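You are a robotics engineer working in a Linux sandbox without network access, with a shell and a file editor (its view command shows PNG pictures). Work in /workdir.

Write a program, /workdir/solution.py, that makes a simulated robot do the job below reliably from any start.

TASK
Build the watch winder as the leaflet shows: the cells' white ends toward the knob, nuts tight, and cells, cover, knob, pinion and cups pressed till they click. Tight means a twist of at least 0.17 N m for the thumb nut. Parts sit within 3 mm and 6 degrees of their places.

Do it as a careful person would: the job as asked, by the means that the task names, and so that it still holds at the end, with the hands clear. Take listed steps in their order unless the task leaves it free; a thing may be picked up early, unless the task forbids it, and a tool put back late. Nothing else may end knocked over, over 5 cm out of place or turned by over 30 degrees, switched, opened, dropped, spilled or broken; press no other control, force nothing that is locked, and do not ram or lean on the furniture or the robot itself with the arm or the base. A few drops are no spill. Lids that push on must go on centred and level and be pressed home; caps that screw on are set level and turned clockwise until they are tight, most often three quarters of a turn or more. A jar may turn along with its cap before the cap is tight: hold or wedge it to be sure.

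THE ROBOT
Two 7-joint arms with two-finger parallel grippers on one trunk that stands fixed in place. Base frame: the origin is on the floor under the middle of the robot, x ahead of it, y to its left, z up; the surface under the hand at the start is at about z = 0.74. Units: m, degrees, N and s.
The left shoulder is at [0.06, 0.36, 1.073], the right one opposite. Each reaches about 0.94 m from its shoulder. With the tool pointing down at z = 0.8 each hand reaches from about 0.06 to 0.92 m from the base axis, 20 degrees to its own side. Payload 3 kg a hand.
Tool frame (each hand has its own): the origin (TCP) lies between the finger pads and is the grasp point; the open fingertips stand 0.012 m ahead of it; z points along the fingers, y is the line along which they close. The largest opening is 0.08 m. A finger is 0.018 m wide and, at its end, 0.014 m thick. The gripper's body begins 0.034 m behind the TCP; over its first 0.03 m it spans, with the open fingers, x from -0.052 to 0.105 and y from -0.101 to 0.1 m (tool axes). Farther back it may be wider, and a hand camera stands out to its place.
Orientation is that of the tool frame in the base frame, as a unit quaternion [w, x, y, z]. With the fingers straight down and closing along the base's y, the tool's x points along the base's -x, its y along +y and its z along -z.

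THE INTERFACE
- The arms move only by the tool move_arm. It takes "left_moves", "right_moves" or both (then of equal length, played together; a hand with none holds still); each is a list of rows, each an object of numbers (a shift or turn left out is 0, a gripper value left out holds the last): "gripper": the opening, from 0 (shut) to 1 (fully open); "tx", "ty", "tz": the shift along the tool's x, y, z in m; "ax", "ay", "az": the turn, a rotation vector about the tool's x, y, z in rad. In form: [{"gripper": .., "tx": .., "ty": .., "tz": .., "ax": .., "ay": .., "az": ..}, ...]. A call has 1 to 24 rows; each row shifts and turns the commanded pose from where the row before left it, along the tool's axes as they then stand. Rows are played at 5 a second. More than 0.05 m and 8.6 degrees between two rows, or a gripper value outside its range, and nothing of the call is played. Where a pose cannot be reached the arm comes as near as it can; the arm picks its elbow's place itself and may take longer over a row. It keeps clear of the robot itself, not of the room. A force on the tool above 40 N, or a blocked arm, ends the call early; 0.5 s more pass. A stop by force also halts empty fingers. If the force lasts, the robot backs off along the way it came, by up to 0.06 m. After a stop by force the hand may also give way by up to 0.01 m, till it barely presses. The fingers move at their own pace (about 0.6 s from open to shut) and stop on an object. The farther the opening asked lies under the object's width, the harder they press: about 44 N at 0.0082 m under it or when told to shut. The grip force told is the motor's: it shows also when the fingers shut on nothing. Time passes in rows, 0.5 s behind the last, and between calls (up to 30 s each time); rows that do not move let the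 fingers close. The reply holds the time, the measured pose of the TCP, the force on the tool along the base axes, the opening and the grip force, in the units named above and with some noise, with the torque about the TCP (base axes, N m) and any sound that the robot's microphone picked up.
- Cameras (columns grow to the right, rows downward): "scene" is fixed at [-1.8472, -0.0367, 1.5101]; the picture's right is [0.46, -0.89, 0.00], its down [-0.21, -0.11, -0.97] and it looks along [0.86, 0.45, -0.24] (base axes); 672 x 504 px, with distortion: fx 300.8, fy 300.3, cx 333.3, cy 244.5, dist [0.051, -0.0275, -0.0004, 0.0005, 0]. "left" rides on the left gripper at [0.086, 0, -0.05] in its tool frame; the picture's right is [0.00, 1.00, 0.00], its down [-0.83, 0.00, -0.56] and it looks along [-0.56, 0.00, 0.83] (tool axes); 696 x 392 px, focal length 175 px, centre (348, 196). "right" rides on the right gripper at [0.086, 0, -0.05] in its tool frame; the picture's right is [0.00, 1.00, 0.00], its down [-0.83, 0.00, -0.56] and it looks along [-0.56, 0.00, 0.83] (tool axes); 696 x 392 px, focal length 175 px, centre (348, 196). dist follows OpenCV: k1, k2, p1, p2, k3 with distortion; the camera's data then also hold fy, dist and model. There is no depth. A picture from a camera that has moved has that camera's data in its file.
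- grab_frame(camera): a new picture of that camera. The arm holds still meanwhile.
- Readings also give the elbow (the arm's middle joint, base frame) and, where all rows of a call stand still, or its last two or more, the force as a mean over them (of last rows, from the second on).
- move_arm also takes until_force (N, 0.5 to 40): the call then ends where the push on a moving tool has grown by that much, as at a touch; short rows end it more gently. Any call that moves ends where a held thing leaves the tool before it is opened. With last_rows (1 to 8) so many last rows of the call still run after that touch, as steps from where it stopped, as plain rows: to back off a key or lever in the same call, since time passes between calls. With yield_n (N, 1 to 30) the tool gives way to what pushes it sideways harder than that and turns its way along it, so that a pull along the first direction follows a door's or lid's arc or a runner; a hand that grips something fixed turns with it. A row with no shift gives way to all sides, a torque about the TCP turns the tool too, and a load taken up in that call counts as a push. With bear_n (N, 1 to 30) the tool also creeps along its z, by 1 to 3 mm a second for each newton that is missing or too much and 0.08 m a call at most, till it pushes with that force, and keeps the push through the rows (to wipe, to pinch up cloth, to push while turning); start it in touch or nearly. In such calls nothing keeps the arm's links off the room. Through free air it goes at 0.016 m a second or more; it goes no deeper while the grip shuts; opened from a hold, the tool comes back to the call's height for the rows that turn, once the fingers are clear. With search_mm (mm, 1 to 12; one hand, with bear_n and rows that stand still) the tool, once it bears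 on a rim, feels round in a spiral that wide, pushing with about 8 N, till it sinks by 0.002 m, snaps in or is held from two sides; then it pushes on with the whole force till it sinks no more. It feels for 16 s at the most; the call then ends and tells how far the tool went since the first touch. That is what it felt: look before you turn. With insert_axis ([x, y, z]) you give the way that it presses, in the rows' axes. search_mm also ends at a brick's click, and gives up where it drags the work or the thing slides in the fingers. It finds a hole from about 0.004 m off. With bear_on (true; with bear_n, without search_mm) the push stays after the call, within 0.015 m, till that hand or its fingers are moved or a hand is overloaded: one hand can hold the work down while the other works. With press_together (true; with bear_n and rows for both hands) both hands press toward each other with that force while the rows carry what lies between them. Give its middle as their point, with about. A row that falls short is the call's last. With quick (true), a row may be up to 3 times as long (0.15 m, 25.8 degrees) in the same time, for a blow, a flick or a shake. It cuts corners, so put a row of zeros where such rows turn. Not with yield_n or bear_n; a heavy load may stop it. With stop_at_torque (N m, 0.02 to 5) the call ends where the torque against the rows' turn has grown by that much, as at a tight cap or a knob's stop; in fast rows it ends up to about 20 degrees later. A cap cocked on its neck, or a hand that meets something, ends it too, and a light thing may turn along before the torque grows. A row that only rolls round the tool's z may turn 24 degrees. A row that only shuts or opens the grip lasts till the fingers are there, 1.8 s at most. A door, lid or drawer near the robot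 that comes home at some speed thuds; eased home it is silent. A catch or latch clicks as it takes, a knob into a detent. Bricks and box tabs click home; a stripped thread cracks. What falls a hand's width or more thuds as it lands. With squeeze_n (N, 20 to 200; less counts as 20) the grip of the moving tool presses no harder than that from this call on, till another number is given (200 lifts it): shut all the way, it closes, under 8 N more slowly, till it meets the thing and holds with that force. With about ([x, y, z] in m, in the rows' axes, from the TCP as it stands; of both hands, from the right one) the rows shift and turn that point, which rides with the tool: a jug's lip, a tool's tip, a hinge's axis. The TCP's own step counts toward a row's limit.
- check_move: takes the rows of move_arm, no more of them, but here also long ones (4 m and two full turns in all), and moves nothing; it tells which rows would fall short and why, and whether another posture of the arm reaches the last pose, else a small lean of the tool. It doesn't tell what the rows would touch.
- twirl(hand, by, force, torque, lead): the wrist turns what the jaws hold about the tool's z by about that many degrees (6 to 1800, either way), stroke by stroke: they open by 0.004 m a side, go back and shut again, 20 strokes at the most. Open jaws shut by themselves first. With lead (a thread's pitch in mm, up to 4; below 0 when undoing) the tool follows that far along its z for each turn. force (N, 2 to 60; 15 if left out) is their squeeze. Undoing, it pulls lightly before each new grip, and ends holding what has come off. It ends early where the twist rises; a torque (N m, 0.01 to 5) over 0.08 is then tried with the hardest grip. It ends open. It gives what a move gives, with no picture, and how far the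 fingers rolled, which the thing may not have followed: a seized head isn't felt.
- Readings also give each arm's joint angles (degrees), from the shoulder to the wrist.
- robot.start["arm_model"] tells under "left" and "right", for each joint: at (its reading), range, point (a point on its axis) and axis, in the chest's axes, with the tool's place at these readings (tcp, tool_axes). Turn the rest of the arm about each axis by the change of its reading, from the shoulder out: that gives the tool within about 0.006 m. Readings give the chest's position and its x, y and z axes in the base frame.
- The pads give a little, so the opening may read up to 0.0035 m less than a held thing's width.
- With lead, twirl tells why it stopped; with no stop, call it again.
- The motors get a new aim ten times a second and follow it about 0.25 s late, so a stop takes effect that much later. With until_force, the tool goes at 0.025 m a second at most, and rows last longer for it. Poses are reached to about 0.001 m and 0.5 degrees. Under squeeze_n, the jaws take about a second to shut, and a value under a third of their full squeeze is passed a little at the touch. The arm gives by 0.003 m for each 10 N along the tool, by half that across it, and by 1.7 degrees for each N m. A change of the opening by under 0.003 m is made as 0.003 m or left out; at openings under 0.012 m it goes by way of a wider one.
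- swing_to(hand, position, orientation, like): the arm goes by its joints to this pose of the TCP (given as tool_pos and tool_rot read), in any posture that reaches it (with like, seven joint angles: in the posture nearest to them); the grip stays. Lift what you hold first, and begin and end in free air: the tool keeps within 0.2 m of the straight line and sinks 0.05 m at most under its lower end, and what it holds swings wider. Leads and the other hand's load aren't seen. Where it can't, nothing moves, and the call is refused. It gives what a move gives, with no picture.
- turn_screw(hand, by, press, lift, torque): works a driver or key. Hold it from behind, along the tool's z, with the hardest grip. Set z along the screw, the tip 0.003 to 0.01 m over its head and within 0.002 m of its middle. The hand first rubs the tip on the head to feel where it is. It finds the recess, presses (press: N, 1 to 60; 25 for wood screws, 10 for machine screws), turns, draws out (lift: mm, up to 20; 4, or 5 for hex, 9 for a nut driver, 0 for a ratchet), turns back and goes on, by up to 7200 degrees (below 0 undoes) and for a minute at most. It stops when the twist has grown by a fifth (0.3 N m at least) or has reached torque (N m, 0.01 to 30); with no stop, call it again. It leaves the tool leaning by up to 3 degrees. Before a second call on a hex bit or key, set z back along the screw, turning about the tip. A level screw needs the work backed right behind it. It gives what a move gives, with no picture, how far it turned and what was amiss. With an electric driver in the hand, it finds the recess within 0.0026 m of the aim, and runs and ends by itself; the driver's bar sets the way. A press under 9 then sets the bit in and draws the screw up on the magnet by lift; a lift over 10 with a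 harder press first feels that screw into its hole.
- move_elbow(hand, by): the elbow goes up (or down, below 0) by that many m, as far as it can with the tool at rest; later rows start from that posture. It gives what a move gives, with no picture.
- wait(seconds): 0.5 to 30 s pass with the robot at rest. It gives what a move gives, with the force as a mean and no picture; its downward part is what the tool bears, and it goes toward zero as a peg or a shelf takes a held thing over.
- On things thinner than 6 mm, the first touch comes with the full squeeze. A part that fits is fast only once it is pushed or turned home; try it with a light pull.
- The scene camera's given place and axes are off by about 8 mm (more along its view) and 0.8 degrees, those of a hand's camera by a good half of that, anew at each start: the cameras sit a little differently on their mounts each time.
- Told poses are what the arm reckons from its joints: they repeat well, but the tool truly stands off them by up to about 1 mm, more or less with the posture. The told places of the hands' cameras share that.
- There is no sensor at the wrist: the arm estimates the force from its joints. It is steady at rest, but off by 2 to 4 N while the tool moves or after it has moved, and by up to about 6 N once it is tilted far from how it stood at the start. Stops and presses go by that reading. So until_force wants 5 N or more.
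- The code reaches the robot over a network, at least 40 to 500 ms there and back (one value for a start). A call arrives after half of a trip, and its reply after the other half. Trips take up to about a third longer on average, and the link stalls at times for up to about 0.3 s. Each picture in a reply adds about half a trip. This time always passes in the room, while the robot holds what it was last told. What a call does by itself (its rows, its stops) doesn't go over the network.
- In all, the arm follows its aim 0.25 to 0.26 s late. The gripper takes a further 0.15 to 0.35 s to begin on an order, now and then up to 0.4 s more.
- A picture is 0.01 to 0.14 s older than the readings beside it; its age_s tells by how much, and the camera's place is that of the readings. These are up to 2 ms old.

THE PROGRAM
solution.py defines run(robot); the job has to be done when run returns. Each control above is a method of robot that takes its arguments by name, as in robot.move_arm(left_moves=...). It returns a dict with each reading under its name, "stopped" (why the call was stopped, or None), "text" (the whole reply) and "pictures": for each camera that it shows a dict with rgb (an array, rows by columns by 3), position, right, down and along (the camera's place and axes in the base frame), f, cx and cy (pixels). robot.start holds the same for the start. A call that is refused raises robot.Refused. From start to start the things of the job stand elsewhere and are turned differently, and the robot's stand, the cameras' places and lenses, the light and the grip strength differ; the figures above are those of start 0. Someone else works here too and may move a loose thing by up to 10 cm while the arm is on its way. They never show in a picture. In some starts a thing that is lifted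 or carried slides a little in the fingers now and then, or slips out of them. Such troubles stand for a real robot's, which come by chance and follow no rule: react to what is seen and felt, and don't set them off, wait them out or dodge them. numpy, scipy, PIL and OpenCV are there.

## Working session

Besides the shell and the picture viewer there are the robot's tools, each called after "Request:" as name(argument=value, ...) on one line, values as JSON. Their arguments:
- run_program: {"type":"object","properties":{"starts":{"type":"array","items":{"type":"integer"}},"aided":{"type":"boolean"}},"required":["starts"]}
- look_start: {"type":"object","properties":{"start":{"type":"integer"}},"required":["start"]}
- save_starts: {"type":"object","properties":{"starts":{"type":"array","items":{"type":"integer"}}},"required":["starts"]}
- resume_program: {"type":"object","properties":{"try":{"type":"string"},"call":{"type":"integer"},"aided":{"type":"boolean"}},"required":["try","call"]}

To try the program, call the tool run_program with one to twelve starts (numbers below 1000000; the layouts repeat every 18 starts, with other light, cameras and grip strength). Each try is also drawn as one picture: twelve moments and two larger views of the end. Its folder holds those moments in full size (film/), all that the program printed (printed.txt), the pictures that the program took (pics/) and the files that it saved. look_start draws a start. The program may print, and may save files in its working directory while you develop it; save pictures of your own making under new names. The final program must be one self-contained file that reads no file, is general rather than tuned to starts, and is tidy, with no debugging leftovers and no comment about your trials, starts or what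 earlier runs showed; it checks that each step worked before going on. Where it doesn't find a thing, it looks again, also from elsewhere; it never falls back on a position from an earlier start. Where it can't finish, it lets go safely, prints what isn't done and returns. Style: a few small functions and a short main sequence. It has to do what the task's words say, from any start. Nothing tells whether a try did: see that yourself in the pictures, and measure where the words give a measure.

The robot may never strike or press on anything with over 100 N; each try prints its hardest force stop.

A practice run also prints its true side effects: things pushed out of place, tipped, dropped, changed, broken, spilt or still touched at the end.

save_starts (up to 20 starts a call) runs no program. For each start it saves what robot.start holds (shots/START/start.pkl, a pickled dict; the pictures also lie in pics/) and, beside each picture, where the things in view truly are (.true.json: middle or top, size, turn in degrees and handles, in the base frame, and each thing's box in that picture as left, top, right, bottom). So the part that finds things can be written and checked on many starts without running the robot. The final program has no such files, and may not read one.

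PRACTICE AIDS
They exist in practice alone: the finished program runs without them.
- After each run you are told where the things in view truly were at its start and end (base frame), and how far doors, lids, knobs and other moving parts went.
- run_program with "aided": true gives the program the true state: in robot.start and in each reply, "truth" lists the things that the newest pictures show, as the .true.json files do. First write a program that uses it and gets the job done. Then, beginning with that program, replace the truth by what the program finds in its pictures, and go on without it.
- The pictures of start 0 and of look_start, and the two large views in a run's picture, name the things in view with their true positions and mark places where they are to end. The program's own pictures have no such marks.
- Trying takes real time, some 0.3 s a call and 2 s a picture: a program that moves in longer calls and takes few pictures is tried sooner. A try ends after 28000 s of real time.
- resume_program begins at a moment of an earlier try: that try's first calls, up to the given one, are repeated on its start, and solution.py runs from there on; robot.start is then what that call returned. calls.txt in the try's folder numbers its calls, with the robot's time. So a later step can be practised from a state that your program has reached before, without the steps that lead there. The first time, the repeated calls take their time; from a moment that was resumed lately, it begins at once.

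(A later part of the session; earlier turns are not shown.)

```bash
cd /workdir && ls -la . src dev runs && cat src/*.py
```

```text
.:
total 68
drwxr-xr-x  8 agent agent  4096 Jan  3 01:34 .
drwxr-xr-x 22 root  root   4096 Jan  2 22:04 ..
drwxr-xr-x  2 agent agent  4096 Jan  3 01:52 dev
drwxr-xr-x  2 agent agent  4096 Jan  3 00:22 pics
drwxr-xr-x 18 agent agent  4096 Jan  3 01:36 runs
drwxr-xr-x 20 agent agent  4096 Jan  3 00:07 shots
-rw-r--r--  1 agent agent  3239 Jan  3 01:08 solution.py
drwxr-xr-x  2 agent agent  4096 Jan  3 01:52 src
drwxr-xr-x  3 agent agent  4096 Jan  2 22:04 start0
-rw-r--r--  1 agent agent   511 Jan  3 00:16 tools_truth.py
-rw-r--r--  1 agent agent 22927 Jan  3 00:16 truth_all.txt

dev:
total 72
drwxr-xr-x 2 agent agent 4096 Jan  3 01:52 .
drwxr-xr-x 8 agent agent 4096 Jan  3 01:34 ..
-rw-r--r-- 1 agent agent 1339 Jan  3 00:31 cal1.py
-rw-r--r-- 1 agent agent  256 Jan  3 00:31 cal16r.npy
-rw-r--r-- 1 agent agent  768 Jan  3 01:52 cal2.py
-rw-r--r-- 1 agent agent 1821 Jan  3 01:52 dl.py
-rw-r--r-- 1 agent agent 3121 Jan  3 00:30 efit.py
-rw-r--r-- 1 agent agent 1017 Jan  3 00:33 maps.py
-rw-r--r-- 1 agent agent 3030 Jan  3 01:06 meas.py
-rw-r--r-- 1 agent agent 4254 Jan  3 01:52 mounts.pkl
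-rw-r--r-- 1 agent agent  980 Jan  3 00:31 r1.py
-rw-r--r-- 1 agent agent  543 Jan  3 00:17 t1.py
-rw-r--r-- 1 agent agent 1807 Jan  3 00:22 t2.py
-rw-r--r-- 1 agent agent 2416 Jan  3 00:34 t3.py
-rw-r--r-- 1 agent agent  898 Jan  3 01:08 t4.py
-rw-r--r-- 1 agent agent 1443 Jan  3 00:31 tri.py
-rw-r--r-- 1 agent agent 2341 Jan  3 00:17 xlib.py

runs:
total 72
drwxr-xr-x 18 agent agent 4096 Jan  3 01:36 .
drwxr-xr-x  8 agent agent 4096 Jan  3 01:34 ..
drwxr-xr-x  4 agent agent 4096 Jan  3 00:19 002_start16
drwxr-xr-x  4 agent agent 4096 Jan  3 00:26 003_start16
drwxr-xr-x  3 agent agent 4096 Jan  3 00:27 004_start16
drwxr-xr-x  4 agent agent 4096 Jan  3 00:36 005_start16
drwxr-xr-x  4 agent agent 4096 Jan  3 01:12 006_start0
drwxr-xr-x  4 agent agent 4096 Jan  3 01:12 006_start1
drwxr-xr-x  4 agent agent 4096 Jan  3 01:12 006_start2
drwxr-xr-x  4 agent agent 4096 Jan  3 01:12 006_start3
drwxr-xr-x  4 agent agent 4096 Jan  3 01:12 006_start4
drwxr-xr-x  4 agent agent 4096 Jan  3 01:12 006_start5
drwxr-xr-x  4 agent agent 4096 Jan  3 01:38 007_start10
drwxr-xr-x  4 agent agent 4096 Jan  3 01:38 007_start11
drwxr-xr-x  4 agent agent 4096 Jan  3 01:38 007_start13
drwxr-xr-x  4 agent agent 4096 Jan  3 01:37 007_start14
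drwxr-xr-x  4 agent agent 4096 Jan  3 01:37 007_start17
drwxr-xr-x  4 agent agent 4096 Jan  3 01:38 007_start7

src:
total 24
drwxr-xr-x 2 agent agent 4096 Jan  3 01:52 .
drwxr-xr-x 8 agent agent 4096 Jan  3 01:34 ..
-rw-r--r-- 1 agent agent 3749 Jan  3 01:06 a_geometry.py
-rw-r--r-- 1 agent agent 1991 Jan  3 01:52 b_parts.py
-rw-r--r-- 1 agent agent 6253 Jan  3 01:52 c_edges.py
"""Builds the watch winder in the order of its leaflet, guided by the hand cameras, force and sound."""
import itertools
from dataclasses import dataclass, field

import cv2
import numpy as np
from scipy.ndimage import distance_transform_edt
from scipy.spatial.transform import Rotation

MM = 0.001
DOWN = np.diag([-1.0, 1.0, -1.0])


class Trouble(Exception):
    """A step did not work."""


# ---------------------------------------------------------------- poses and solids

def pose(position=(0, 0, 0), yaw=0.0, turn=None):
    """A 4 x 4 pose from a position and a yaw in degrees, or a rotation matrix."""
    result = np.eye(4)
    result[:3, :3] = Rotation.from_euler("z", yaw, degrees=True).as_matrix() if turn is None else turn
    result[:3, 3] = position
    return result


def carry(frame, points):
    return np.asarray(points) @ frame[:3, :3].T + frame[:3, 3]


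def yaw_of(frame):
    return np.degrees(np.arctan2(frame[1, 0] - frame[0, 1], frame[0, 0] + frame[1, 1]))


def wrap(angle, period=360):
    return (angle + period / 2) % period - period / 2


def unit(vectors):
    return vectors / np.maximum(np.linalg.norm(vectors, axis=-1, keepdims=True), 1e-12)


class Solid:
    """A convex solid between two rings of corners (mm), with points along its edges.

    `edges` says which of them a camera can make out: l(ow ring), h(igh ring), s(ides).
    """

    def __init__(self, low, high, edges="lhs"):
        low, high = np.array(low, float) * MM, np.array(high, float) * MM
        self.corners = np.vstack([low, high])
        along = np.roll(low, -1, 0) - low
        top = unit(np.cross(along[0], along[1]))
        sides = unit(np.cross(along, high - low))
        self.normals = np.vstack([sides, -top, top])
        self.offsets = (self.normals * np.vstack([low, low[0], high[0]])).sum(1)
        rows = []
        for i in range(len(low)):
            lines = {"l": (low[i - 1], low[i], -top, True), "h": (high[i - 1], high[i], top, True),
                     "s": (low[i], high[i], sides[i], len(low) < 8)}
            for start, end, face, sharp in (lines[key] for key in edges):
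                count = int(np.clip(np.linalg.norm(end - start) / (2 * MM), 1, 60))
                rows += [[*(start + (end - start) * (k + 0.5) / count), *unit(end - start), *sides[i - 1], *face, sharp]
                         for k in range(count)]
        self.edges = np.array(rows).reshape(-1, 13)

    def hides(self, points, eye):
        """Whether the lines from the points to the eye pass through the solid."""
        gap = self.offsets - 0.15 * MM - points @ self.normals.T
        rate = (eye - points) @ self.normals.T
        reach = gap / np.where(abs(rate) < 1e-12, 1e-12, rate)
        enter = np.where(rate < 0, reach, 0).max(1)
        leave = np.where(rate >= 0, reach, 1).min(1)
        return enter < leave


def box(length, width, z0, z1, x=0, y=0, edges="lhs"):
    ring = [(x + a * length / 2, y + b * width / 2) for a, b in ((1, -1), (1, 1), (-1, 1), (-1, -1))]
    return Solid([(*c, z0) for c in ring], [(*c, z1) for c in ring], edges)


def circle(diameter):
    angles = np.linspace(0, 2 * np.pi, 40 if diameter > 20 else 24, endpoint=False)
    return np.stack([np.cos(angles), np.sin(angles)], 1) * diameter / 2


def disc(diameter, z0, z1, x=0, y=0, edges="lhs"):
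    ring = circle(diameter) + (x, y)
    return Solid([(*c, z0) for c in ring], [(*c, z1) for c in ring], edges)


def mark(diameter, z, x=0):
    """The rim of a hole or dial in a top face."""
    return disc(diameter, z - 0.01, z, x, edges="h")


def rod(diameter, x0, x1):
    """A cylinder that lies along x."""
    ring = circle(diameter) + (0, diameter / 2)
    return Solid([(x0, *c) for c in ring], [(x1, *c) for c in ring])


# ---------------------------------------------------------------- the parts

@dataclass(eq=False)
class Kind:
    name: str
    solids: list

    def __post_init__(self):
        self.edges = np.vstack([solid.edges for solid in self.solids])
        self.corners = np.vstack([solid.corners for solid in self.solids])
        self.radius = np.linalg.norm(self.corners[:, :2], axis=1).max()
        self.height = self.corners[:, 2].max()


@dataclass(eq=False)
class Thing:
    kind: Kind
    pose: np.ndarray

    def hides(self, points, eye):
        inverse = np.linalg.inv(self.pose)
        points, eye = carry(inverse, points), carry(inverse, eye)
        sight = unit(eye - points)
        hidden = np.zeros(len(points), bool)
        if (np.linalg.norm(np.cross(sight, eye), axis=1) < np.linalg.norm(self.kind.corners, axis=1).max()).any():
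            for solid in self.kind.solids:
                hidden |= solid.hides(points, eye)
        return hidden


def hand_shape(opening):
    solids = [box(70, 210, -100, -33, edges="")]
    for side in (1, -1):
        inner = opening / MM / 2
        rings = [[(x * wide, side * (inner + reach * (side * y + 1) / 2), z) for x, y in ((1, -1), (1, 1), (-1, 1), (-1, -1))]
                 for wide, reach, z in ((13, 32, -34), (11, 16, 14))]
        solids.append(Solid(*rings, edges=""))
    return Kind("hand", solids)


def mirrored(make):
    return [make(side) for side in (1, -1)]


BASE = Kind("base", [box(223.8, 109.9, 3, 21),
                     *mirrored(lambda s: disc(6, 21, 70, 98 * s, 20, "")),
                     *mirrored(lambda s: disc(14, 21, 35, 52 * s, 20, "")),
                     *mirrored(lambda s: disc(6, 35, 58, 52 * s, 20, "")),
                     *mirrored(lambda s: disc(6, 21, 45, 17.5 * s, 20, "")),
                     *mirrored(lambda s: box(4, 21, 21, 35, 57 * s, -38, "")),
                     box(6, 21, 21, 35, 0, -38, ""), box(110, 21, 21, 31, 0, -38, ""), disc(6, 21, 31, 86, -38, "")])


# ---------------------------------------------------------------- measuring by edges

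class View:
    """A picture of a hand camera, with the hand as it stood."""

    def __init__(self, picture, arm):
        axes = np.stack([picture[key] for key in ("right", "down", "along")], 1)
        self.told = pose(picture["position"], turn=Rotation.from_matrix(axes).as_matrix())
        self.lens = np.array([[picture["f"], 0, picture["cx"] - 0.5], [0, picture["f"], picture["cy"] - 0.5], [0, 0, 1]])
        self.image = picture["rgb"].astype(np.float32)
        self.arm, self.tool = arm, arm.tool
        self.hand = Thing(hand_shape(arm.opening), arm.tool)

    @property
    def camera(self):
        return self.told @ self.arm.mount

    def project(self, points):
        local = carry(np.linalg.inv(self.camera), points) @ self.lens.T
        return local[..., :2] / np.maximum(local[..., 2:], 1e-6)

    def frames(self, pixels, margin=4):
        return ((pixels > margin) & (pixels < np.array(self.image.shape[1::-1]) - 1 - margin)).all(-1)


def sample(image, pixels):
    pixels = np.clip(pixels, -9, 9999).astype(np.float32)
    return cv2.remap(image, pixels[..., 0], pixels[..., 1], cv2.INTER_LINEAR, borderMode=cv2.BORDER_REPLICATE)


def outline(thing, view, blockers):
    """The edge points of a thing that the view shows, their pixels and the edges' normals there."""
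    eye = view.camera[:3, 3]
    edges = thing.kind.edges
    sight = carry(np.linalg.inv(thing.pose), eye) - edges[:, :3]
    first, second = (sight * edges[:, 6:9]).sum(1) > 0, (sight * edges[:, 9:12]).sum(1) > 0
    edges = edges[(first ^ second) | (first & second & (edges[:, 12] > 0))]
    points, along = carry(thing.pose, edges[:, :3]), edges[:, 3:6] @ thing.pose[:3, :3].T
    seen = view.frames(view.project(points))
    for other in {thing, view.hand, *blockers}:
        seen[seen] = ~other.hides(points[seen], eye)
    pixels = view.project(points[seen])
    normals = unit(view.project(points[seen] + along[seen] * 1e-4) - pixels) @ np.array([[0, -1], [1, 0]])
    return points[seen], pixels, normals


def edge_offsets(view, pixels, normals, reach):
    """How far along each normal the picture's nearest strong edge lies, and how clear it is."""
    steps = np.arange(-reach - 1, reach + 1.01, 0.25)
    lines = pixels[:, None] + normals[:, None] * steps[:, None]
    profile = sum(sample(view.image, lines + side * normals[:, None, ::-1] * (1, -1)) for side in (-0.8, 0, 0.8)) / 3
    slope = cv2.GaussianBlur(np.linalg.norm(profile[:, 6:] - profile[:, :-6], axis=2), (7, 1), 1.5)
    before, here, after, steps = slope[:, :-2], slope[:, 1:-1], slope[:, 2:], steps[4:-4]
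    peaks = here * (here >= before) * (here > after)
    best = np.arange(len(pixels)), (peaks * np.exp(-0.5 * (steps / reach) ** 2)).argmax(1)
    shift = (before - after)[best] / np.minimum(2 * (before - 2 * here + after)[best], -1e-6)
    return steps[best[1]] + 0.25 * np.clip(shift, -1, 1), np.clip((peaks[best] - 5) / 20, 0, 1)


def twist(step):
    return pose(step[:3], turn=Rotation.from_rotvec(step[3:]).as_matrix())


def edge_equations(thing, view, blockers, reach):
    """Per edge point: its offset, its clarity and how a twist of the thing or the camera moves it."""
    points, pixels, normals = outline(thing, view, blockers)
    if len(points) == 0:
        return np.zeros((0, 14))
    local = carry(np.linalg.inv(view.camera), points)
    lean = (normals * local[:, :2]).sum(1) / local[:, 2]
    by_camera = np.column_stack([normals, -lean]) * view.lens[0, 0] / local[:, 2:]
    by_thing = by_camera @ view.camera[:3, :3].T @ thing.pose[:3, :3]
    own = carry(np.linalg.inv(thing.pose), points)
    return np.column_stack([*edge_offsets(view, pixels, normals, reach), by_thing, np.cross(own, by_thing),
                            -by_camera, -np.cross(local, by_camera)])


def refine(things, views, play, blockers=(), reaches=(3, 2, 1.5), mount_play=(0, 0, 0, 0, 0, 0)):
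    """Fits the things' poses, and on request the camera's mount, to the edges in the views.

    The plays are the expected errors in mm and degrees. Returns the share of edges that agree.
    """
    scale = np.tile(np.repeat([MM, np.pi / 180], 3), len(things) + 1) * np.concatenate([play] * len(things) + [mount_play])
    moved, agreement = np.zeros(len(scale)), 0.0
    for reach in reaches:
        blocks = [np.vstack([edge_equations(thing, view, blockers, reach) for view in views]) for thing in things]
        offsets, clarity = np.vstack(blocks)[:, :2].T
        if len(offsets) < 10:
            return 0.0
        rows = np.vstack([np.hstack([np.kron(np.eye(len(things))[i], block[:, 2:8]), block[:, 8:]])
                          for i, block in enumerate(blocks)]) * scale
        step = np.zeros(len(scale))
        for width in reach * np.array([0.6, 0.4, 0.3, 0.25, 0.25, 0.25]):
            weights = clarity / (1 + ((rows @ step - offsets) / width) ** 2)
            step = np.linalg.solve(rows.T @ (rows * weights[:, None]) + np.eye(len(scale)), rows.T @ (weights * offsets) - moved)
        moved += step
        *shifts, mount_shift = (step * scale).reshape(-1, 6)
        for thing, shift in zip(things, shifts):
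            thing.pose = thing.pose @ twist(shift)
        views[0].arm.mount = views[0].arm.mount @ twist(mount_shift)
        agreement = np.mean(clarity * (abs(rows @ step - offsets) < 0.8))
    return agreement


def slide(thing, views, spans, blockers=()):
    """Shifts a thing, within the spans along its axes (mm), to where its edges meet the most contrast."""
    grid = np.array(list(itertools.product(*[np.linspace(-s, s, 2 * int(min(s / 0.6, 12)) + 1) for s in spans]))) * MM
    total = np.zeros(len(grid))
    for view in views:
        points, _, normals = outline(thing, view, blockers)
        if len(points):
            pixels = view.project(points + (grid @ thing.pose[:3, :3].T)[:, None])
            across, along = (np.linalg.norm(sample(view.image, pixels + d) - sample(view.image, pixels - d), axis=2)
                             for d in (normals, normals[:, ::-1] * (1, -1)))
            total += np.tanh((across - along) / 30).sum(1)
    if total.any():
        thing.pose = thing.pose @ pose(grid[total.argmax()])
```

```bash
cd /workdir && cat dev/dl.py dev/cal2.py dev/meas.py dev/xlib.py dev/t4.py
```

```text
import glob,pickle,types,json,time,os
import numpy as np
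np.set_printoptions(precision=2,suppress=True,linewidth=220)
SRC=''.join(open(f).read() for f in sorted(glob.glob('/workdir/src/*.py')))
exec(compile(SRC,'SRC','exec'),globals())
class FakeArm:
    def __init__(s,name): s.name=name; s.mount=np.eye(4)
def mkview(pic,arm):
    arm.tool=pose(pic['tool_pos'],turn=pic['tool_R']); arm.opening=pic['grip']; v=View(pic,arm); v.pic=pic; return v
def loadset(run):
    arms={h:FakeArm(h) for h in ('left','right')}; V={}
    for f in sorted(glob.glob(f'/workdir/runs/{run}/v_*.pkl')):
        n=os.path.basename(f)[2:-4]; V[n]=mkview(pickle.load(open(f,'rb')),arms[n.split('_')[0]])
    truth={}
    for v in V.values():
        for t in v.pic['truth']: truth[(t['name'],tuple(t['centre']))]=t
    return arms,V,list(truth.values())
RUNS=[os.path.basename(p) for p in sorted(glob.glob('/workdir/runs/00[67]_*'))]
def mstr(m): return np.r_[m[:3,3]*1000,Rotation.from_matrix(m[:3,:3]).as_rotvec(degrees=True)]
def pstr(T): return np.r_[T[:3,3]*1000,Rotation.from_matrix(T[:3,:3]).as_euler('xyz',degrees=True)]
def overlay(view,things,blockers=(),sz=380,pad=6):
    P=[outline(t,view,blockers)[1] for t in things]; uv=np.vstack(P)
    if len(uv)==0: return np.zeros((sz,sz,3),np.uint8)
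    c=(uv.min(0)+uv.max(0))/2; r=(uv.max(0)-uv.min(0)).max()/2+pad; k=sz/(2*r)
    M=np.array([[k,0,sz/2-k*c[0]],[0,k,sz/2-k*c[1]]])
    im=cv2.warpAffine(view.image[...,::-1].astype(np.uint8),M,(sz,sz),flags=cv2.INTER_CUBIC)
    for q in uv@M[:,:2].T+M[:,2]: cv2.circle(im,(int(q[0]*16),int(q[1]*16)),10,(0,255,0),-1,cv2.LINE_AA,4)
    return im
def sheet(ims,n,path='/workdir/pics/a.png'):
    ims=list(ims)
    while len(ims)%n: ims.append(ims[0]*0)
    cv2.imwrite(path,np.vstack([np.hstack(ims[i:i+n]) for i in range(0,len(ims),n)]))
from dl import *
M={}
for run in RUNS:
    arms,V,truth=loadset(run)
    t=[t for t in truth if t['name']=='winder base'][0]
    for h in arms:
        t0=time.time()
        b=Thing(BASE,pose([*t['centre'][:2],0.74],t['yaw'])); vs=[V[f'{h}_c{k}'] for k in range(5)]
        a=refine([b],vs,(5,5,3,0.2,0.2,3),reaches=(10,6,3,2,1.5),mount_play=(5,5,5,1,1,1))
        ind=[]
        for v in vs:
            c=Thing(BASE,b.pose.copy()); refine([c],[v],(2,2,2,0.1,0.1,1)); ind.append(pstr(np.linalg.inv(b.pose)@c.pose)[[0,1,2,5]])
        print(run[4:],h[0],round(a,2),mstr(arms[h].mount),pstr(b.pose)-[*np.array(t['centre'][:2])*1000,740,0,0,t['yaw']],'spread',np.std(ind,0),round(time.time()-t0,1))
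        M[run,h]=arms[h].mount
pickle.dump(M,open('mounts.pkl','wb'))
import sys; sys.path.insert(0,'/workdir/src')
from a_geometry import *
from efit import V,draw,least_squares,Rz
D='/workdir/runs/003_start16/v_'
calr=np.load('/workdir/dev/cal16r.npy')[7:15]
def vis(solids,eye):
    E=np.vstack([s.edges for s in solids]); P=E[:,:3]
    f1=((eye-P)*E[:,6:9]).sum(1)>0; f2=((eye-P)*E[:,9:12]).sum(1)>0
    k=(f1^f2)|(f1&f2&(E[:,12]>0)); E=E[k]
    for s in solids: E=E[~s.hides(E[:,:3],eye)]
    return E
def pics(solids,T,vs,sz=400):
    out=[]
    for v in vs:
        E=vis(solids,carry(np.linalg.inv(T),v.frame()[0])); P=carry(T,E[:,:3]); uv=v.proj(P); c=(uv.min(0)+uv.max(0))/2; r=int((uv.max(0)-uv.min(0)).max()/2+6)
        b=(max(0,int(c[0])-r),max(0,int(c[1])-r),int(c[0])+r,int(c[1])+r)
        im=draw(v,[P],b,sz/(2*r)); o=np.zeros((sz,sz,3),np.uint8); o[:im.shape[0],:im.shape[1]]=im[:sz,:sz]; out.append(o)
    return out
def fitdims(make,dims,xyyaw,vs,freecal=False,z=0.74,freeyaw=False,Rs=(4,2.5,1.5,1.5),thr=6):
    q=np.array([*xyyaw,*dims],float); q[:2]*=1000; q0=q.copy()
    for R in Rs:
        rowsJ=[];rs=[]
        def pts(q,v,sel=None):
            T=pose([q[0]*MM,q[1]*MM,z],q[2]); S=make(*q[3:]); return T,S
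        T,S=pts(q,None)
        for v in vs:
            eye=carry(np.linalg.inv(T),v.frame()[0]); Eall=np.vstack([s.edges for s in S]); E=vis(S,eye)
            idx=[int(np.where((Eall==e).all(1))[0][0]) for e in E]
            uv,n,ok=v.edges(carry(T,E[:,:3]),E[:,3:6]@T[:3,:3].T,R,thr=thr)
            r=((v.proj(carry(T,E[:,:3]))-uv)*n).sum(1); J=[]
            for i in range(len(q)):
                for h in (0.003,-0.003):
                    qq=q.copy(); qq[i]+=h; T2,S2=pts(qq,v); E2=np.vstack([s.edges for s in S2])
                    if len(E2)==len(Eall): break
                J.append((((v.proj(carry(T2,E2[idx,:3]))-uv)*n).sum(1)-r)/h)
            rowsJ.append(np.array(J).T[ok]); rs.append(r[ok])
        J=np.vstack(rowsJ); r=np.concatenate(rs); d=np.zeros(len(q)); pri=np.ones(len(q))*0.3; pri[2]=0.01 if freeyaw else 1e4
        for _ in range(8):
            w=1/(1+((r+J@d)/(0.25*R))**2); d=-np.linalg.solve(J.T@(J*w[:,None])+np.diag(pri),J.T@(w*r))
        q+=d
    print(np.round(q,2),'res',np.round(np.median(abs(r+J@d)),2))
    return pts(q,None)[::-1]
def load(n,cal=calr):
    v=V(D+n+'.pkl'); v.cal=cal.copy(); return v
if __name__=='__main__':
    rows=[]
    for name,make,dims,p in [
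      ('gold_watch',lambda d,h,d2,h2,d3,h3,d4:[disc(d,0,h),disc(d2,h,h2,edges='h'),disc(d3,h2,h3,edges='hs'),mark(d4,h3)],[50,22,43,27,38,36,34],(0.586,-0.299,24)),
      ('watch_cup',lambda d,h,d2:[disc(d,0,h),mark(d2,h)],[58,27,53],(0.44,-0.439,0)),
      ('thumb_nut',lambda d,h,d2:[disc(d,0,h),mark(d2,h)],[24,13,6],(0.53,-0.418,0)),
      ('speed_knob',lambda d,h,d2,h2:[disc(d,0,h),disc(d2,h,h2,edges='h')],[24,12,22,16],(0.686,-0.361,0))]:
        vs=[load(name+'_'+s) for s in 'bac']; print(name,end=' ')
        S,T=fitdims(make,dims,p,vs); rows.append(np.vstack(pics(S,T,vs,380)))
    cv2.imwrite('/workdir/pics/a.png',np.hstack(rows))
import numpy as np, cv2, pickle, json
from scipy.spatial.transform import Rotation as Rot

DOWN = np.array([[-1.,0,0],[0,1,0],[0,0,-1]])
def Rz(deg): return Rot.from_euler('z',deg,degrees=True).as_matrix()
def Ry(deg): return Rot.from_euler('y',deg,degrees=True).as_matrix()
def Rx(deg): return Rot.from_euler('x',deg,degrees=True).as_matrix()
def q2m(q): return Rot.from_quat([q[1],q[2],q[3],q[0]]).as_matrix()
def m2q(R):
    x,y,z,w=Rot.from_matrix(R).as_quat(); return [w,x,y,z]
CAM=np.array([0.086,0,-0.05])
class X:
    def __init__(s,robot):
        s.r=robot; s.last=robot.start; s.n=0; s.log=[]
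        s.truth=robot.start.get('truth')
    def upd(s,rep,show=False):
        s.last={**s.last,**rep}
        if rep.get('truth'): s.truth=rep['truth']
        if show: print(rep['text'])
        return rep
    def pose(s,h): return np.array(s.last[h+'_tool_pos']),q2m(s.last[h+'_tool_rot'])
    def rows(s,h,p,R=None,step=0.04,ang=8.0,grip=None):
        p0,R0=s.pose(h)
        if R is None: R=R0
        rv=Rot.from_matrix(R0.T@R).as_rotvec()
        n=int(max(1,np.ceil(np.linalg.norm(p-p0)/step),np.ceil(np.degrees(np.linalg.norm(rv))/ang)))
        out=[];Rc=R0
        for i in range(n):
            t=Rc.T@(p-p0)/n
            row=dict(tx=t[0],ty=t[1],tz=t[2],ax=rv[0]/n,ay=rv[1]/n,az=rv[2]/n)
            if grip is not None: row['gripper']=grip
            out.append({k:float(v) for k,v in row.items()}); Rc=Rc@Rot.from_rotvec(rv/n).as_matrix()
        return out
    def go(s,h,p,R=None,step=0.04,ang=8.0,grip=None,show=False,**kw):
        p=np.array(p,float)
        rows=s.rows(h,p,R,step,ang,grip)
        for i in range(0,len(rows),24):
            rep=s.upd(s.r.move_arm(**{h+'_moves':rows[i:i+24]},**kw),show)
            if rep['stopped']: print('stopped',rep['stopped']); break
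        return rep
    def grip(s,h,w,**kw):
        return s.upd(s.r.move_arm(**{h+'_moves':[dict(gripper=w/0.08)]},**kw))
    def snap(s,h,name):
        rep=s.upd(s.r.grab_frame(camera=h)); pic=dict(rep['pictures'][h])
        pic['tool_pos'],pic['tool_R']=s.pose(h); pic['truth']=rep.get('truth'); pic['grip']=s.last[h+'_grip_width']
        pickle.dump(pic,open(f'v_{name}.pkl','wb'))
        cv2.imwrite(f'v_{name}.png',pic['rgb'][:,:,::-1])
        return pic
    def camgo(s,h,c,R,**kw): return s.go(h,np.array(c)-R@CAM,R,**kw)
def run(robot):
    x=X(robot)
    T={}
    for t in x.truth: T.setdefault(t['name'],[]).append(t)
    b=np.array(T['winder base'][0]['centre'])
    for h,s in (('left',1),('right',-1)): x.go(h,[0.42,0.42*s,1.0],DOWN)
    for h,s in (('left',1),('right',-1)):
        for k,p in enumerate([(0.42,0.42,0.97),(0.74,0.44,0.97),(0.70,0.14,1.0),(0.42,0.14,0.97)]):
            x.go(h,[p[0],p[1]*s,p[2]],DOWN); x.snap(h,f'{h}_s{k}')
        sh=np.array([0.06,0.36*s]); d=b[:2]-sh; r=np.linalg.norm(d); c=sh+d*min(1,0.74/r); az=np.degrees(np.arctan2(d[1],d[0]))
        x.go(h,[*c,0.97],Rz(az)@DOWN)
        for k,y in enumerate([-90,0,90]):
            x.go(h,[*c,0.89],Rz(az+y)@DOWN); x.snap(h,f'{h}_c{k}')
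        u=d/r
        x.go(h,[*(c-u*0.08),0.87],Rz(az)@DOWN); x.snap(h,f'{h}_c3')
        x.go(h,[*(c-u*0.05),0.89],Rz(az)@Ry(25)@DOWN); x.snap(h,f'{h}_c4')
        x.go(h,[0.42,0.42*s,1.0],DOWN)
```

View /workdir/start0/pics/000_right.png

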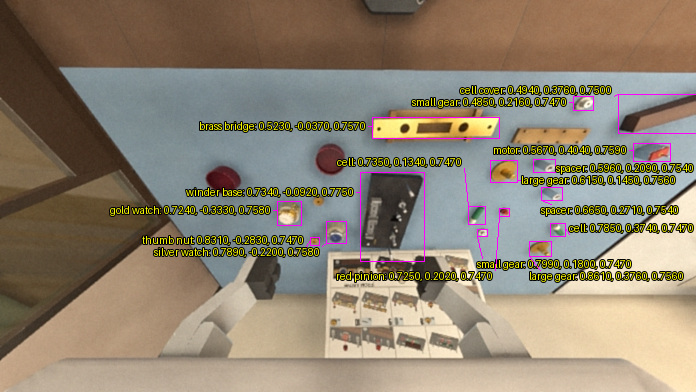

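```bash
cd /workdir && ls runs/003_start16 runs/006_start0 && head -60 truth_all.txt && cat shots/0/pics/*left.true.json | head -50
```

```text
runs/003_start16:
calls.txt
film
film.png
pics
printed.txt
solution.py
v_b_0.pkl
v_b_0.png
v_b_0b.pkl
v_b_0b.png
v_b_0c.pkl
v_b_0c.png
v_b_0n.pkl
v_b_0n.png
v_b_45.pkl
v_b_45.png
v_b_90.pkl
v_b_90.png
v_b_c0.pkl
v_b_c0.png
v_b_c1.pkl
v_b_c1.png
v_b_c2.pkl
v_b_c2.png
v_b_c3.pkl
v_b_c3.png
v_b_c4.pkl
v_b_c4.png
v_b_m45.pkl
v_b_m45.png
v_b_m90.pkl
v_b_m90.png
v_b_top.pkl
v_b_top.png
v_brass_bridge_a.pkl
v_brass_bridge_a.png
v_brass_bridge_c.pkl
v_brass_bridge_c.png
v_cell_a.pkl
v_cell_a.png
v_cell_b.pkl
v_cell_b.png
v_cell_c.pkl
v_cell_c.png
v_cell_cover_a.pkl
v_cell_cover_a.png
v_cell_cover_b.pkl
v_cell_cover_b.png
v_cell_cover_c.pkl
v_cell_cover_c.png
v_gold_watch_a.pkl
v_gold_watch_a.png
v_gold_watch_b.pkl
v_gold_watch_b.png
v_gold_watch_c.pkl
v_gold_watch_c.png
v_large_gear_a.pkl
v_large_gear_a.png
v_large_gear_b.pkl
v_large_gear_b.png
v_large_gear_c.pkl
v_large_gear_c.png
v_motor_a.pkl
v_motor_a.png
v_motor_b.pkl
v_motor_b.png
v_motor_c.pkl
v_motor_c.png
v_silver_watch_a.pkl
v_silver_watch_a.png
v_silver_watch_b.pkl
v_silver_watch_b.png
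v_silver_watch_c.pkl
v_silver_watch_c.png
v_spacer_a.pkl
v_spacer_a.png
v_spacer_b.pkl
v_spacer_b.png
v_spacer_c.pkl
v_spacer_c.png
v_speed_knob_a.pkl
v_speed_knob_a.png
v_speed_knob_b.pkl
v_speed_knob_b.png
v_speed_knob_c.pkl
v_speed_knob_c.png
v_thumb_nut_a.pkl
v_thumb_nut_a.png
v_thumb_nut_b.pkl
v_thumb_nut_b.png
v_thumb_nut_c.pkl
v_thumb_nut_c.png
v_up.pkl
v_up.png
v_watch_cup_a.pkl
v_watch_cup_a.png
v_watch_cup_b.pkl
v_watch_cup_b.png
v_watch_cup_c.pkl
v_watch_cup_c.png

runs/006_start0:
calls.txt
film
film.png
pics
printed.txt
solution.py
v_left_c0.pkl
v_left_c0.png
v_left_c1.pkl
v_left_c1.png
v_left_c2.pkl
v_left_c2.png
v_left_c3.pkl
v_left_c3.png
v_left_c4.pkl
v_left_c4.png
v_left_s0.pkl
v_left_s0.png
v_left_s1.pkl
v_left_s1.png
v_left_s2.pkl
v_left_s2.png
v_left_s3.pkl
v_left_s3.png
v_right_c0.pkl
v_right_c0.png
v_right_c1.pkl
v_right_c1.png
v_right_c2.pkl
v_right_c2.png
v_right_c3.pkl
v_right_c3.png
v_right_c4.pkl
v_right_c4.png
v_right_s0.pkl
v_right_s0.png
v_right_s1.pkl
v_right_s1.png
v_right_s2.pkl
v_right_s2.png
v_right_s3.pkl
v_right_s3.png
-- 0
   brass bridge [0.523, -0.037, 0.757] [0.216, 0.032, 0.006] -89.0 0 [0.754, 0.76] 
   cell [0.735, 0.134, 0.747] [0.05, 0.014, 0.014] -7.0 0 [0.74, 0.754] 
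   cell [0.785, 0.374, 0.747] [0.05, 0.014, 0.014] -129.0 0 [0.74, 0.754] 
   cell cover [0.494, 0.376, 0.75] [0.125, 0.028, 0.021] 111.0 0 [0.74, 0.761] 
   gold watch [0.724, -0.333, 0.758] [0.052, 0.052, 0.037] -140.0 0 [0.74, 0.777] 
   large gear [0.615, 0.145, 0.756] [0.047, 0.047, 0.032] 5.0 0 [0.74, 0.772] 
   large gear [0.861, 0.376, 0.756] [0.047, 0.047, 0.032] -44.0 0 [0.74, 0.772] 
   motor [0.567, 0.404, 0.759] [0.02, 0.024, 0.038] -148.0 0 [0.74, 0.778] 
   red pinion [0.725, 0.202, 0.747] [0.015, 0.015, 0.014] -119.0 0 [0.74, 0.754] 
   silver watch [0.789, -0.22, 0.758] [0.052, 0.052, 0.037] -177.0 0 [0.74, 0.777] 
   small gear [0.485, 0.216, 0.747] [0.019, 0.019, 0.013] 93.0 0 [0.74, 0.753] 
   small gear [0.799, 0.18, 0.747] [0.019, 0.019, 0.013] 75.0 0 [0.74, 0.753] 
   spacer [0.596, 0.209, 0.754] [0.016, 0.016, 0.029] -27.0 0 [0.74, 0.769] 
   spacer [0.665, 0.271, 0.754] [0.016, 0.016, 0.029] 48.0 0 [0.74, 0.769] 
   thumb nut [0.831, -0.283, 0.747] [0.024, 0.024, 0.013] -54.0 0 [0.74, 0.753] 
   winder base [0.734, -0.092, 0.775] [0.224, 0.11, 0.07] -3.0 0 [0.74, 0.81] 
-- 1
   brass bridge [0.535, -0.03, 0.757] [0.216, 0.032, 0.006] -90.0 0 [0.754, 0.76] 
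   cell [0.54, 0.327, 0.747] [0.05, 0.014, 0.014] -11.0 0 [0.74, 0.754] 
   cell [0.679, 0.382, 0.747] [0.05, 0.014, 0.014] 10.0 0 [0.74, 0.754] 
   cell cover [0.706, 0.22, 0.75] [0.125, 0.028, 0.021] -73.0 0 [0.74, 0.761] 
   gold watch [0.807, -0.05, 0.758] [0.052, 0.052, 0.037] 118.0 0 [0.74, 0.777] 
   large gear [0.512, 0.41, 0.756] [0.047, 0.047, 0.032] 129.0 0 [0.74, 0.772] 
   large gear [0.81, 0.112, 0.756] [0.047, 0.047, 0.032] 15.0 0 [0.74, 0.772] 
   motor [0.596, 0.284, 0.759] [0.02, 0.024, 0.038] -85.0 0 [0.74, 0.778] 
   red pinion [0.649, 0.278, 0.747] [0.015, 0.015, 0.014] 163.0 0 [0.74, 0.754] 
   silver watch [0.792, -0.252, 0.758] [0.052, 0.052, 0.037] -68.0 0 [0.74, 0.777] 
   small gear [0.576, 0.416, 0.747] [0.019, 0.019, 0.013] 31.0 0 [0.74, 0.753] 
   small gear [0.616, 0.157, 0.747] [0.019, 0.019, 0.013] 136.0 0 [0.74, 0.753] 
   spacer [0.477, 0.098, 0.754] [0.016, 0.016, 0.029] 154.0 0 [0.74, 0.769] 
   spacer [0.755, 0.121, 0.754] [0.016, 0.016, 0.029] -95.0 0 [0.74, 0.769] 
   thumb nut [0.831, -0.122, 0.747] [0.024, 0.024, 0.013] -52.0 0 [0.74, 0.753] 
   winder base [0.656, -0.024, 0.775] [0.224, 0.11, 0.07] -98.0 0 [0.74, 0.81] 
-- 2
   brass bridge [0.5, -0.075, 0.757] [0.216, 0.032, 0.006] -88.0 0 [0.754, 0.76] 
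   cell [0.436, 0.067, 0.747] [0.05, 0.014, 0.014] 0.0 0 [0.74, 0.754] 
   cell [0.662, 0.291, 0.747] [0.05, 0.014, 0.014] 34.0 0 [0.74, 0.754] 
   cell cover [0.745, 0.234, 0.75] [0.125, 0.028, 0.021] 84.0 0 [0.74, 0.761] 
   gold watch [0.664, -0.227, 0.758] [0.052, 0.052, 0.037] -22.0 0 [0.74, 0.777] 
   large gear [0.448, 0.282, 0.756] [0.047, 0.047, 0.032] 53.0 0 [0.74, 0.772] 
   large gear [0.758, 0.018, 0.756] [0.047, 0.047, 0.032] -153.0 0 [0.74, 0.772] 
   motor [0.438, 0.026, 0.759] [0.02, 0.024, 0.038] -161.0 0 [0.74, 0.778] 
   red pinion [0.584, 0.139, 0.747] [0.015, 0.015, 0.014] -163.0 0 [0.74, 0.754] 
   silver watch [0.497, -0.269, 0.758] [0.052, 0.052, 0.037] -152.0 0 [0.74, 0.777] 
   small gear [0.664, 0.472, 0.747] [0.019, 0.019, 0.013] 89.0 0 [0.74, 0.753] 
   small gear [0.673, 0.229, 0.747] [0.019, 0.019, 0.013] 69.0 0 [0.74, 0.753] 
   spacer [0.496, 0.406, 0.754] [0.016, 0.016, 0.029] 119.0 0 [0.74, 0.769] 
   spacer [0.629, 0.338, 0.754] [0.016, 0.016, 0.029] -25.0 0 [0.74, 0.769] 
   thumb nut [0.593, -0.301, 0.747] [0.024, 0.024, 0.013] 145.0 0 [0.74, 0.753] 
   winder base [0.612, -0.042, 0.775] [0.224, 0.11, 0.07] -84.0 0 [0.74, 0.81] 
-- 3
   brass bridge [0.373, -0.18, 0.757] [0.216, 0.032, 0.006] -86.0 0 [0.754, 0.76] 
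   cell [0.468, -0.143, 0.747] [0.05, 0.014, 0.014] 171.0 0 [0.74, 0.754] 
   cell [0.735, 0.112, 0.747] [0.05, 0.014, 0.014] 111.0 0 [0.74, 0.754] 
   cell cover [0.382, 0.331, 0.75] [0.125, 0.028, 0.021] 138.0 0 [0.74, 0.761] 
   gold watch [0.521, -0.576, 0.758] [0.052, 0.052, 0.037] 38.0 0 [0.74, 0.777] 
   large gear [0.391, 0.174, 0.756] [0.047, 0.047, 0.032] 19.0 0 [0.74, 0.772] 
   large gear [0.516, 0.031, 0.756] [0.047, 0.047, 0.032] -19.0 0 [0.74, 0.772] 
   motor [0.318, -0.014, 0.759] [0.02, 0.024, 0.038] 167.0 0 [0.74, 0.778] 
{"time_s": 0.0, "things": [{"name": "winder base", "centre": [0.734, -0.092, 0.775], "size": [0.224, 0.11, 0.07], "yaw": -3.0, "tilt": 0, "foot_top_z": [0.74, 0.81], "box": [168, 140, 251, 232]}, {"name": "motor", "centre": [0.567, 0.404, 0.759], "size": [0.02, 0.024, 0.038], "yaw": -148.0, "tilt": 0, "foot_top_z": [0.74, 0.778], "box": [421, 108, 440, 126]}, {"name": "small gear", "centre": [0.799, 0.18, 0.747], "size": [0.019, 0.019, 0.013], "yaw": 75.0, "tilt": 0, "foot_top_z": [0.74, 0.753], "box": [322, 202, 330, 210]}, {"name": "large gear", "centre": [0.615, 0.145, 0.756], "size": [0.047, 0.047, 0.032], "yaw": 5.0, "tilt": 0, "foot_top_z": [0.74, 0.772], "box": [293, 127, 316, 150]}, {"name": "spacer", "centre": [0.665, 0.271, 0.754], "size": [0.016, 0.016, 0.029], "yaw": 48.0, "tilt": 0, "foot_top_z": [0.74, 0.769], "box": [357, 157, 365, 169]}, {"name": "small gear", "centre": [0.485, 0.216, 0.747], "size": [0.019, 0.019, 0.013], "yaw": 93.0, "tilt": 0, "foot_top_z": [0.74, 0.753], "box": [328, 57, 341, 72]}, {"name": "large gear", "centre": [0.861, 0.376, 0.756], "size": [0.047, 0.047, 0.032], "yaw": -44.0, "tilt": 0, "foot_top_z": [0.74, 0.772], "box": [385, 216, 402, 231]}, {"name": "spacer", "centre": [0.596, 0.209, 0.754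], "size": [0.016, 0.016, 0.029], "yaw": -27.0, "tilt": 0, "foot_top_z": [0.74, 0.769], "box": [328, 126, 337, 137]}, {"name": "brass bridge", "centre": [0.523, -0.037, 0.757], "size": [0.216, 0.032, 0.006], "yaw": -89.0, "tilt": 0, "foot_top_z": [0.754, 0.76], "box": [130, 78, 258, 102]}, {"name": "gold watch", "centre": [0.724, -0.333, 0.758], "size": [0.052, 0.052, 0.037], "yaw": -140.0, "tilt": 0, "foot_top_z": [0.74, 0.777], "box": [96, 172, 135, 195]}, {"name": "silver watch", "centre": [0.789, -0.22, 0.758], "size": [0.052, 0.052, 0.037], "yaw": -177.0, "tilt": 0, "foot_top_z": [0.74, 0.777], "box": [161, 194, 191, 216]}, {"name": "cell", "centre": [0.785, 0.374, 0.747], "size": [0.05, 0.014, 0.014], "yaw": -129.0, "tilt": 0, "foot_top_z": [0.74, 0.754], "box": [389, 196, 405, 210]}, {"name": "cell", "centre": [0.735, 0.134, 0.747], "size": [0.05, 0.014, 0.014], "yaw": -7.0, "tilt": 0, "foot_top_z": [0.74, 0.754], "box": [303, 177, 309, 196]}, {"name": "cell cover", "centre": [0.494, 0.376, 0.75], "size": [0.125, 0.028, 0.021], "yaw": 111.0, "tilt": 0, "foot_top_z": [0.74, 0.761], "box": [388, 45, 466, 95]}, {"name": "red pinion", "centre": [0.725, 0.202, 0.747], "size": [0.015, 0.015, 0.014], "yaw": -119.0, "tilt": 0, "foot_top_z": [0.74, 0.754], "box": [329, 180, 336, 187]}, {"name": "thumb nut", "centre": [0.831, -0.283, 0.747], "size": [0.024, 0.024, 0.013], "yaw": -54.0, "tilt": 0, "foot_top_z": [0.74, 0.753], "box": [158, 211, 170, 219]}]}
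```

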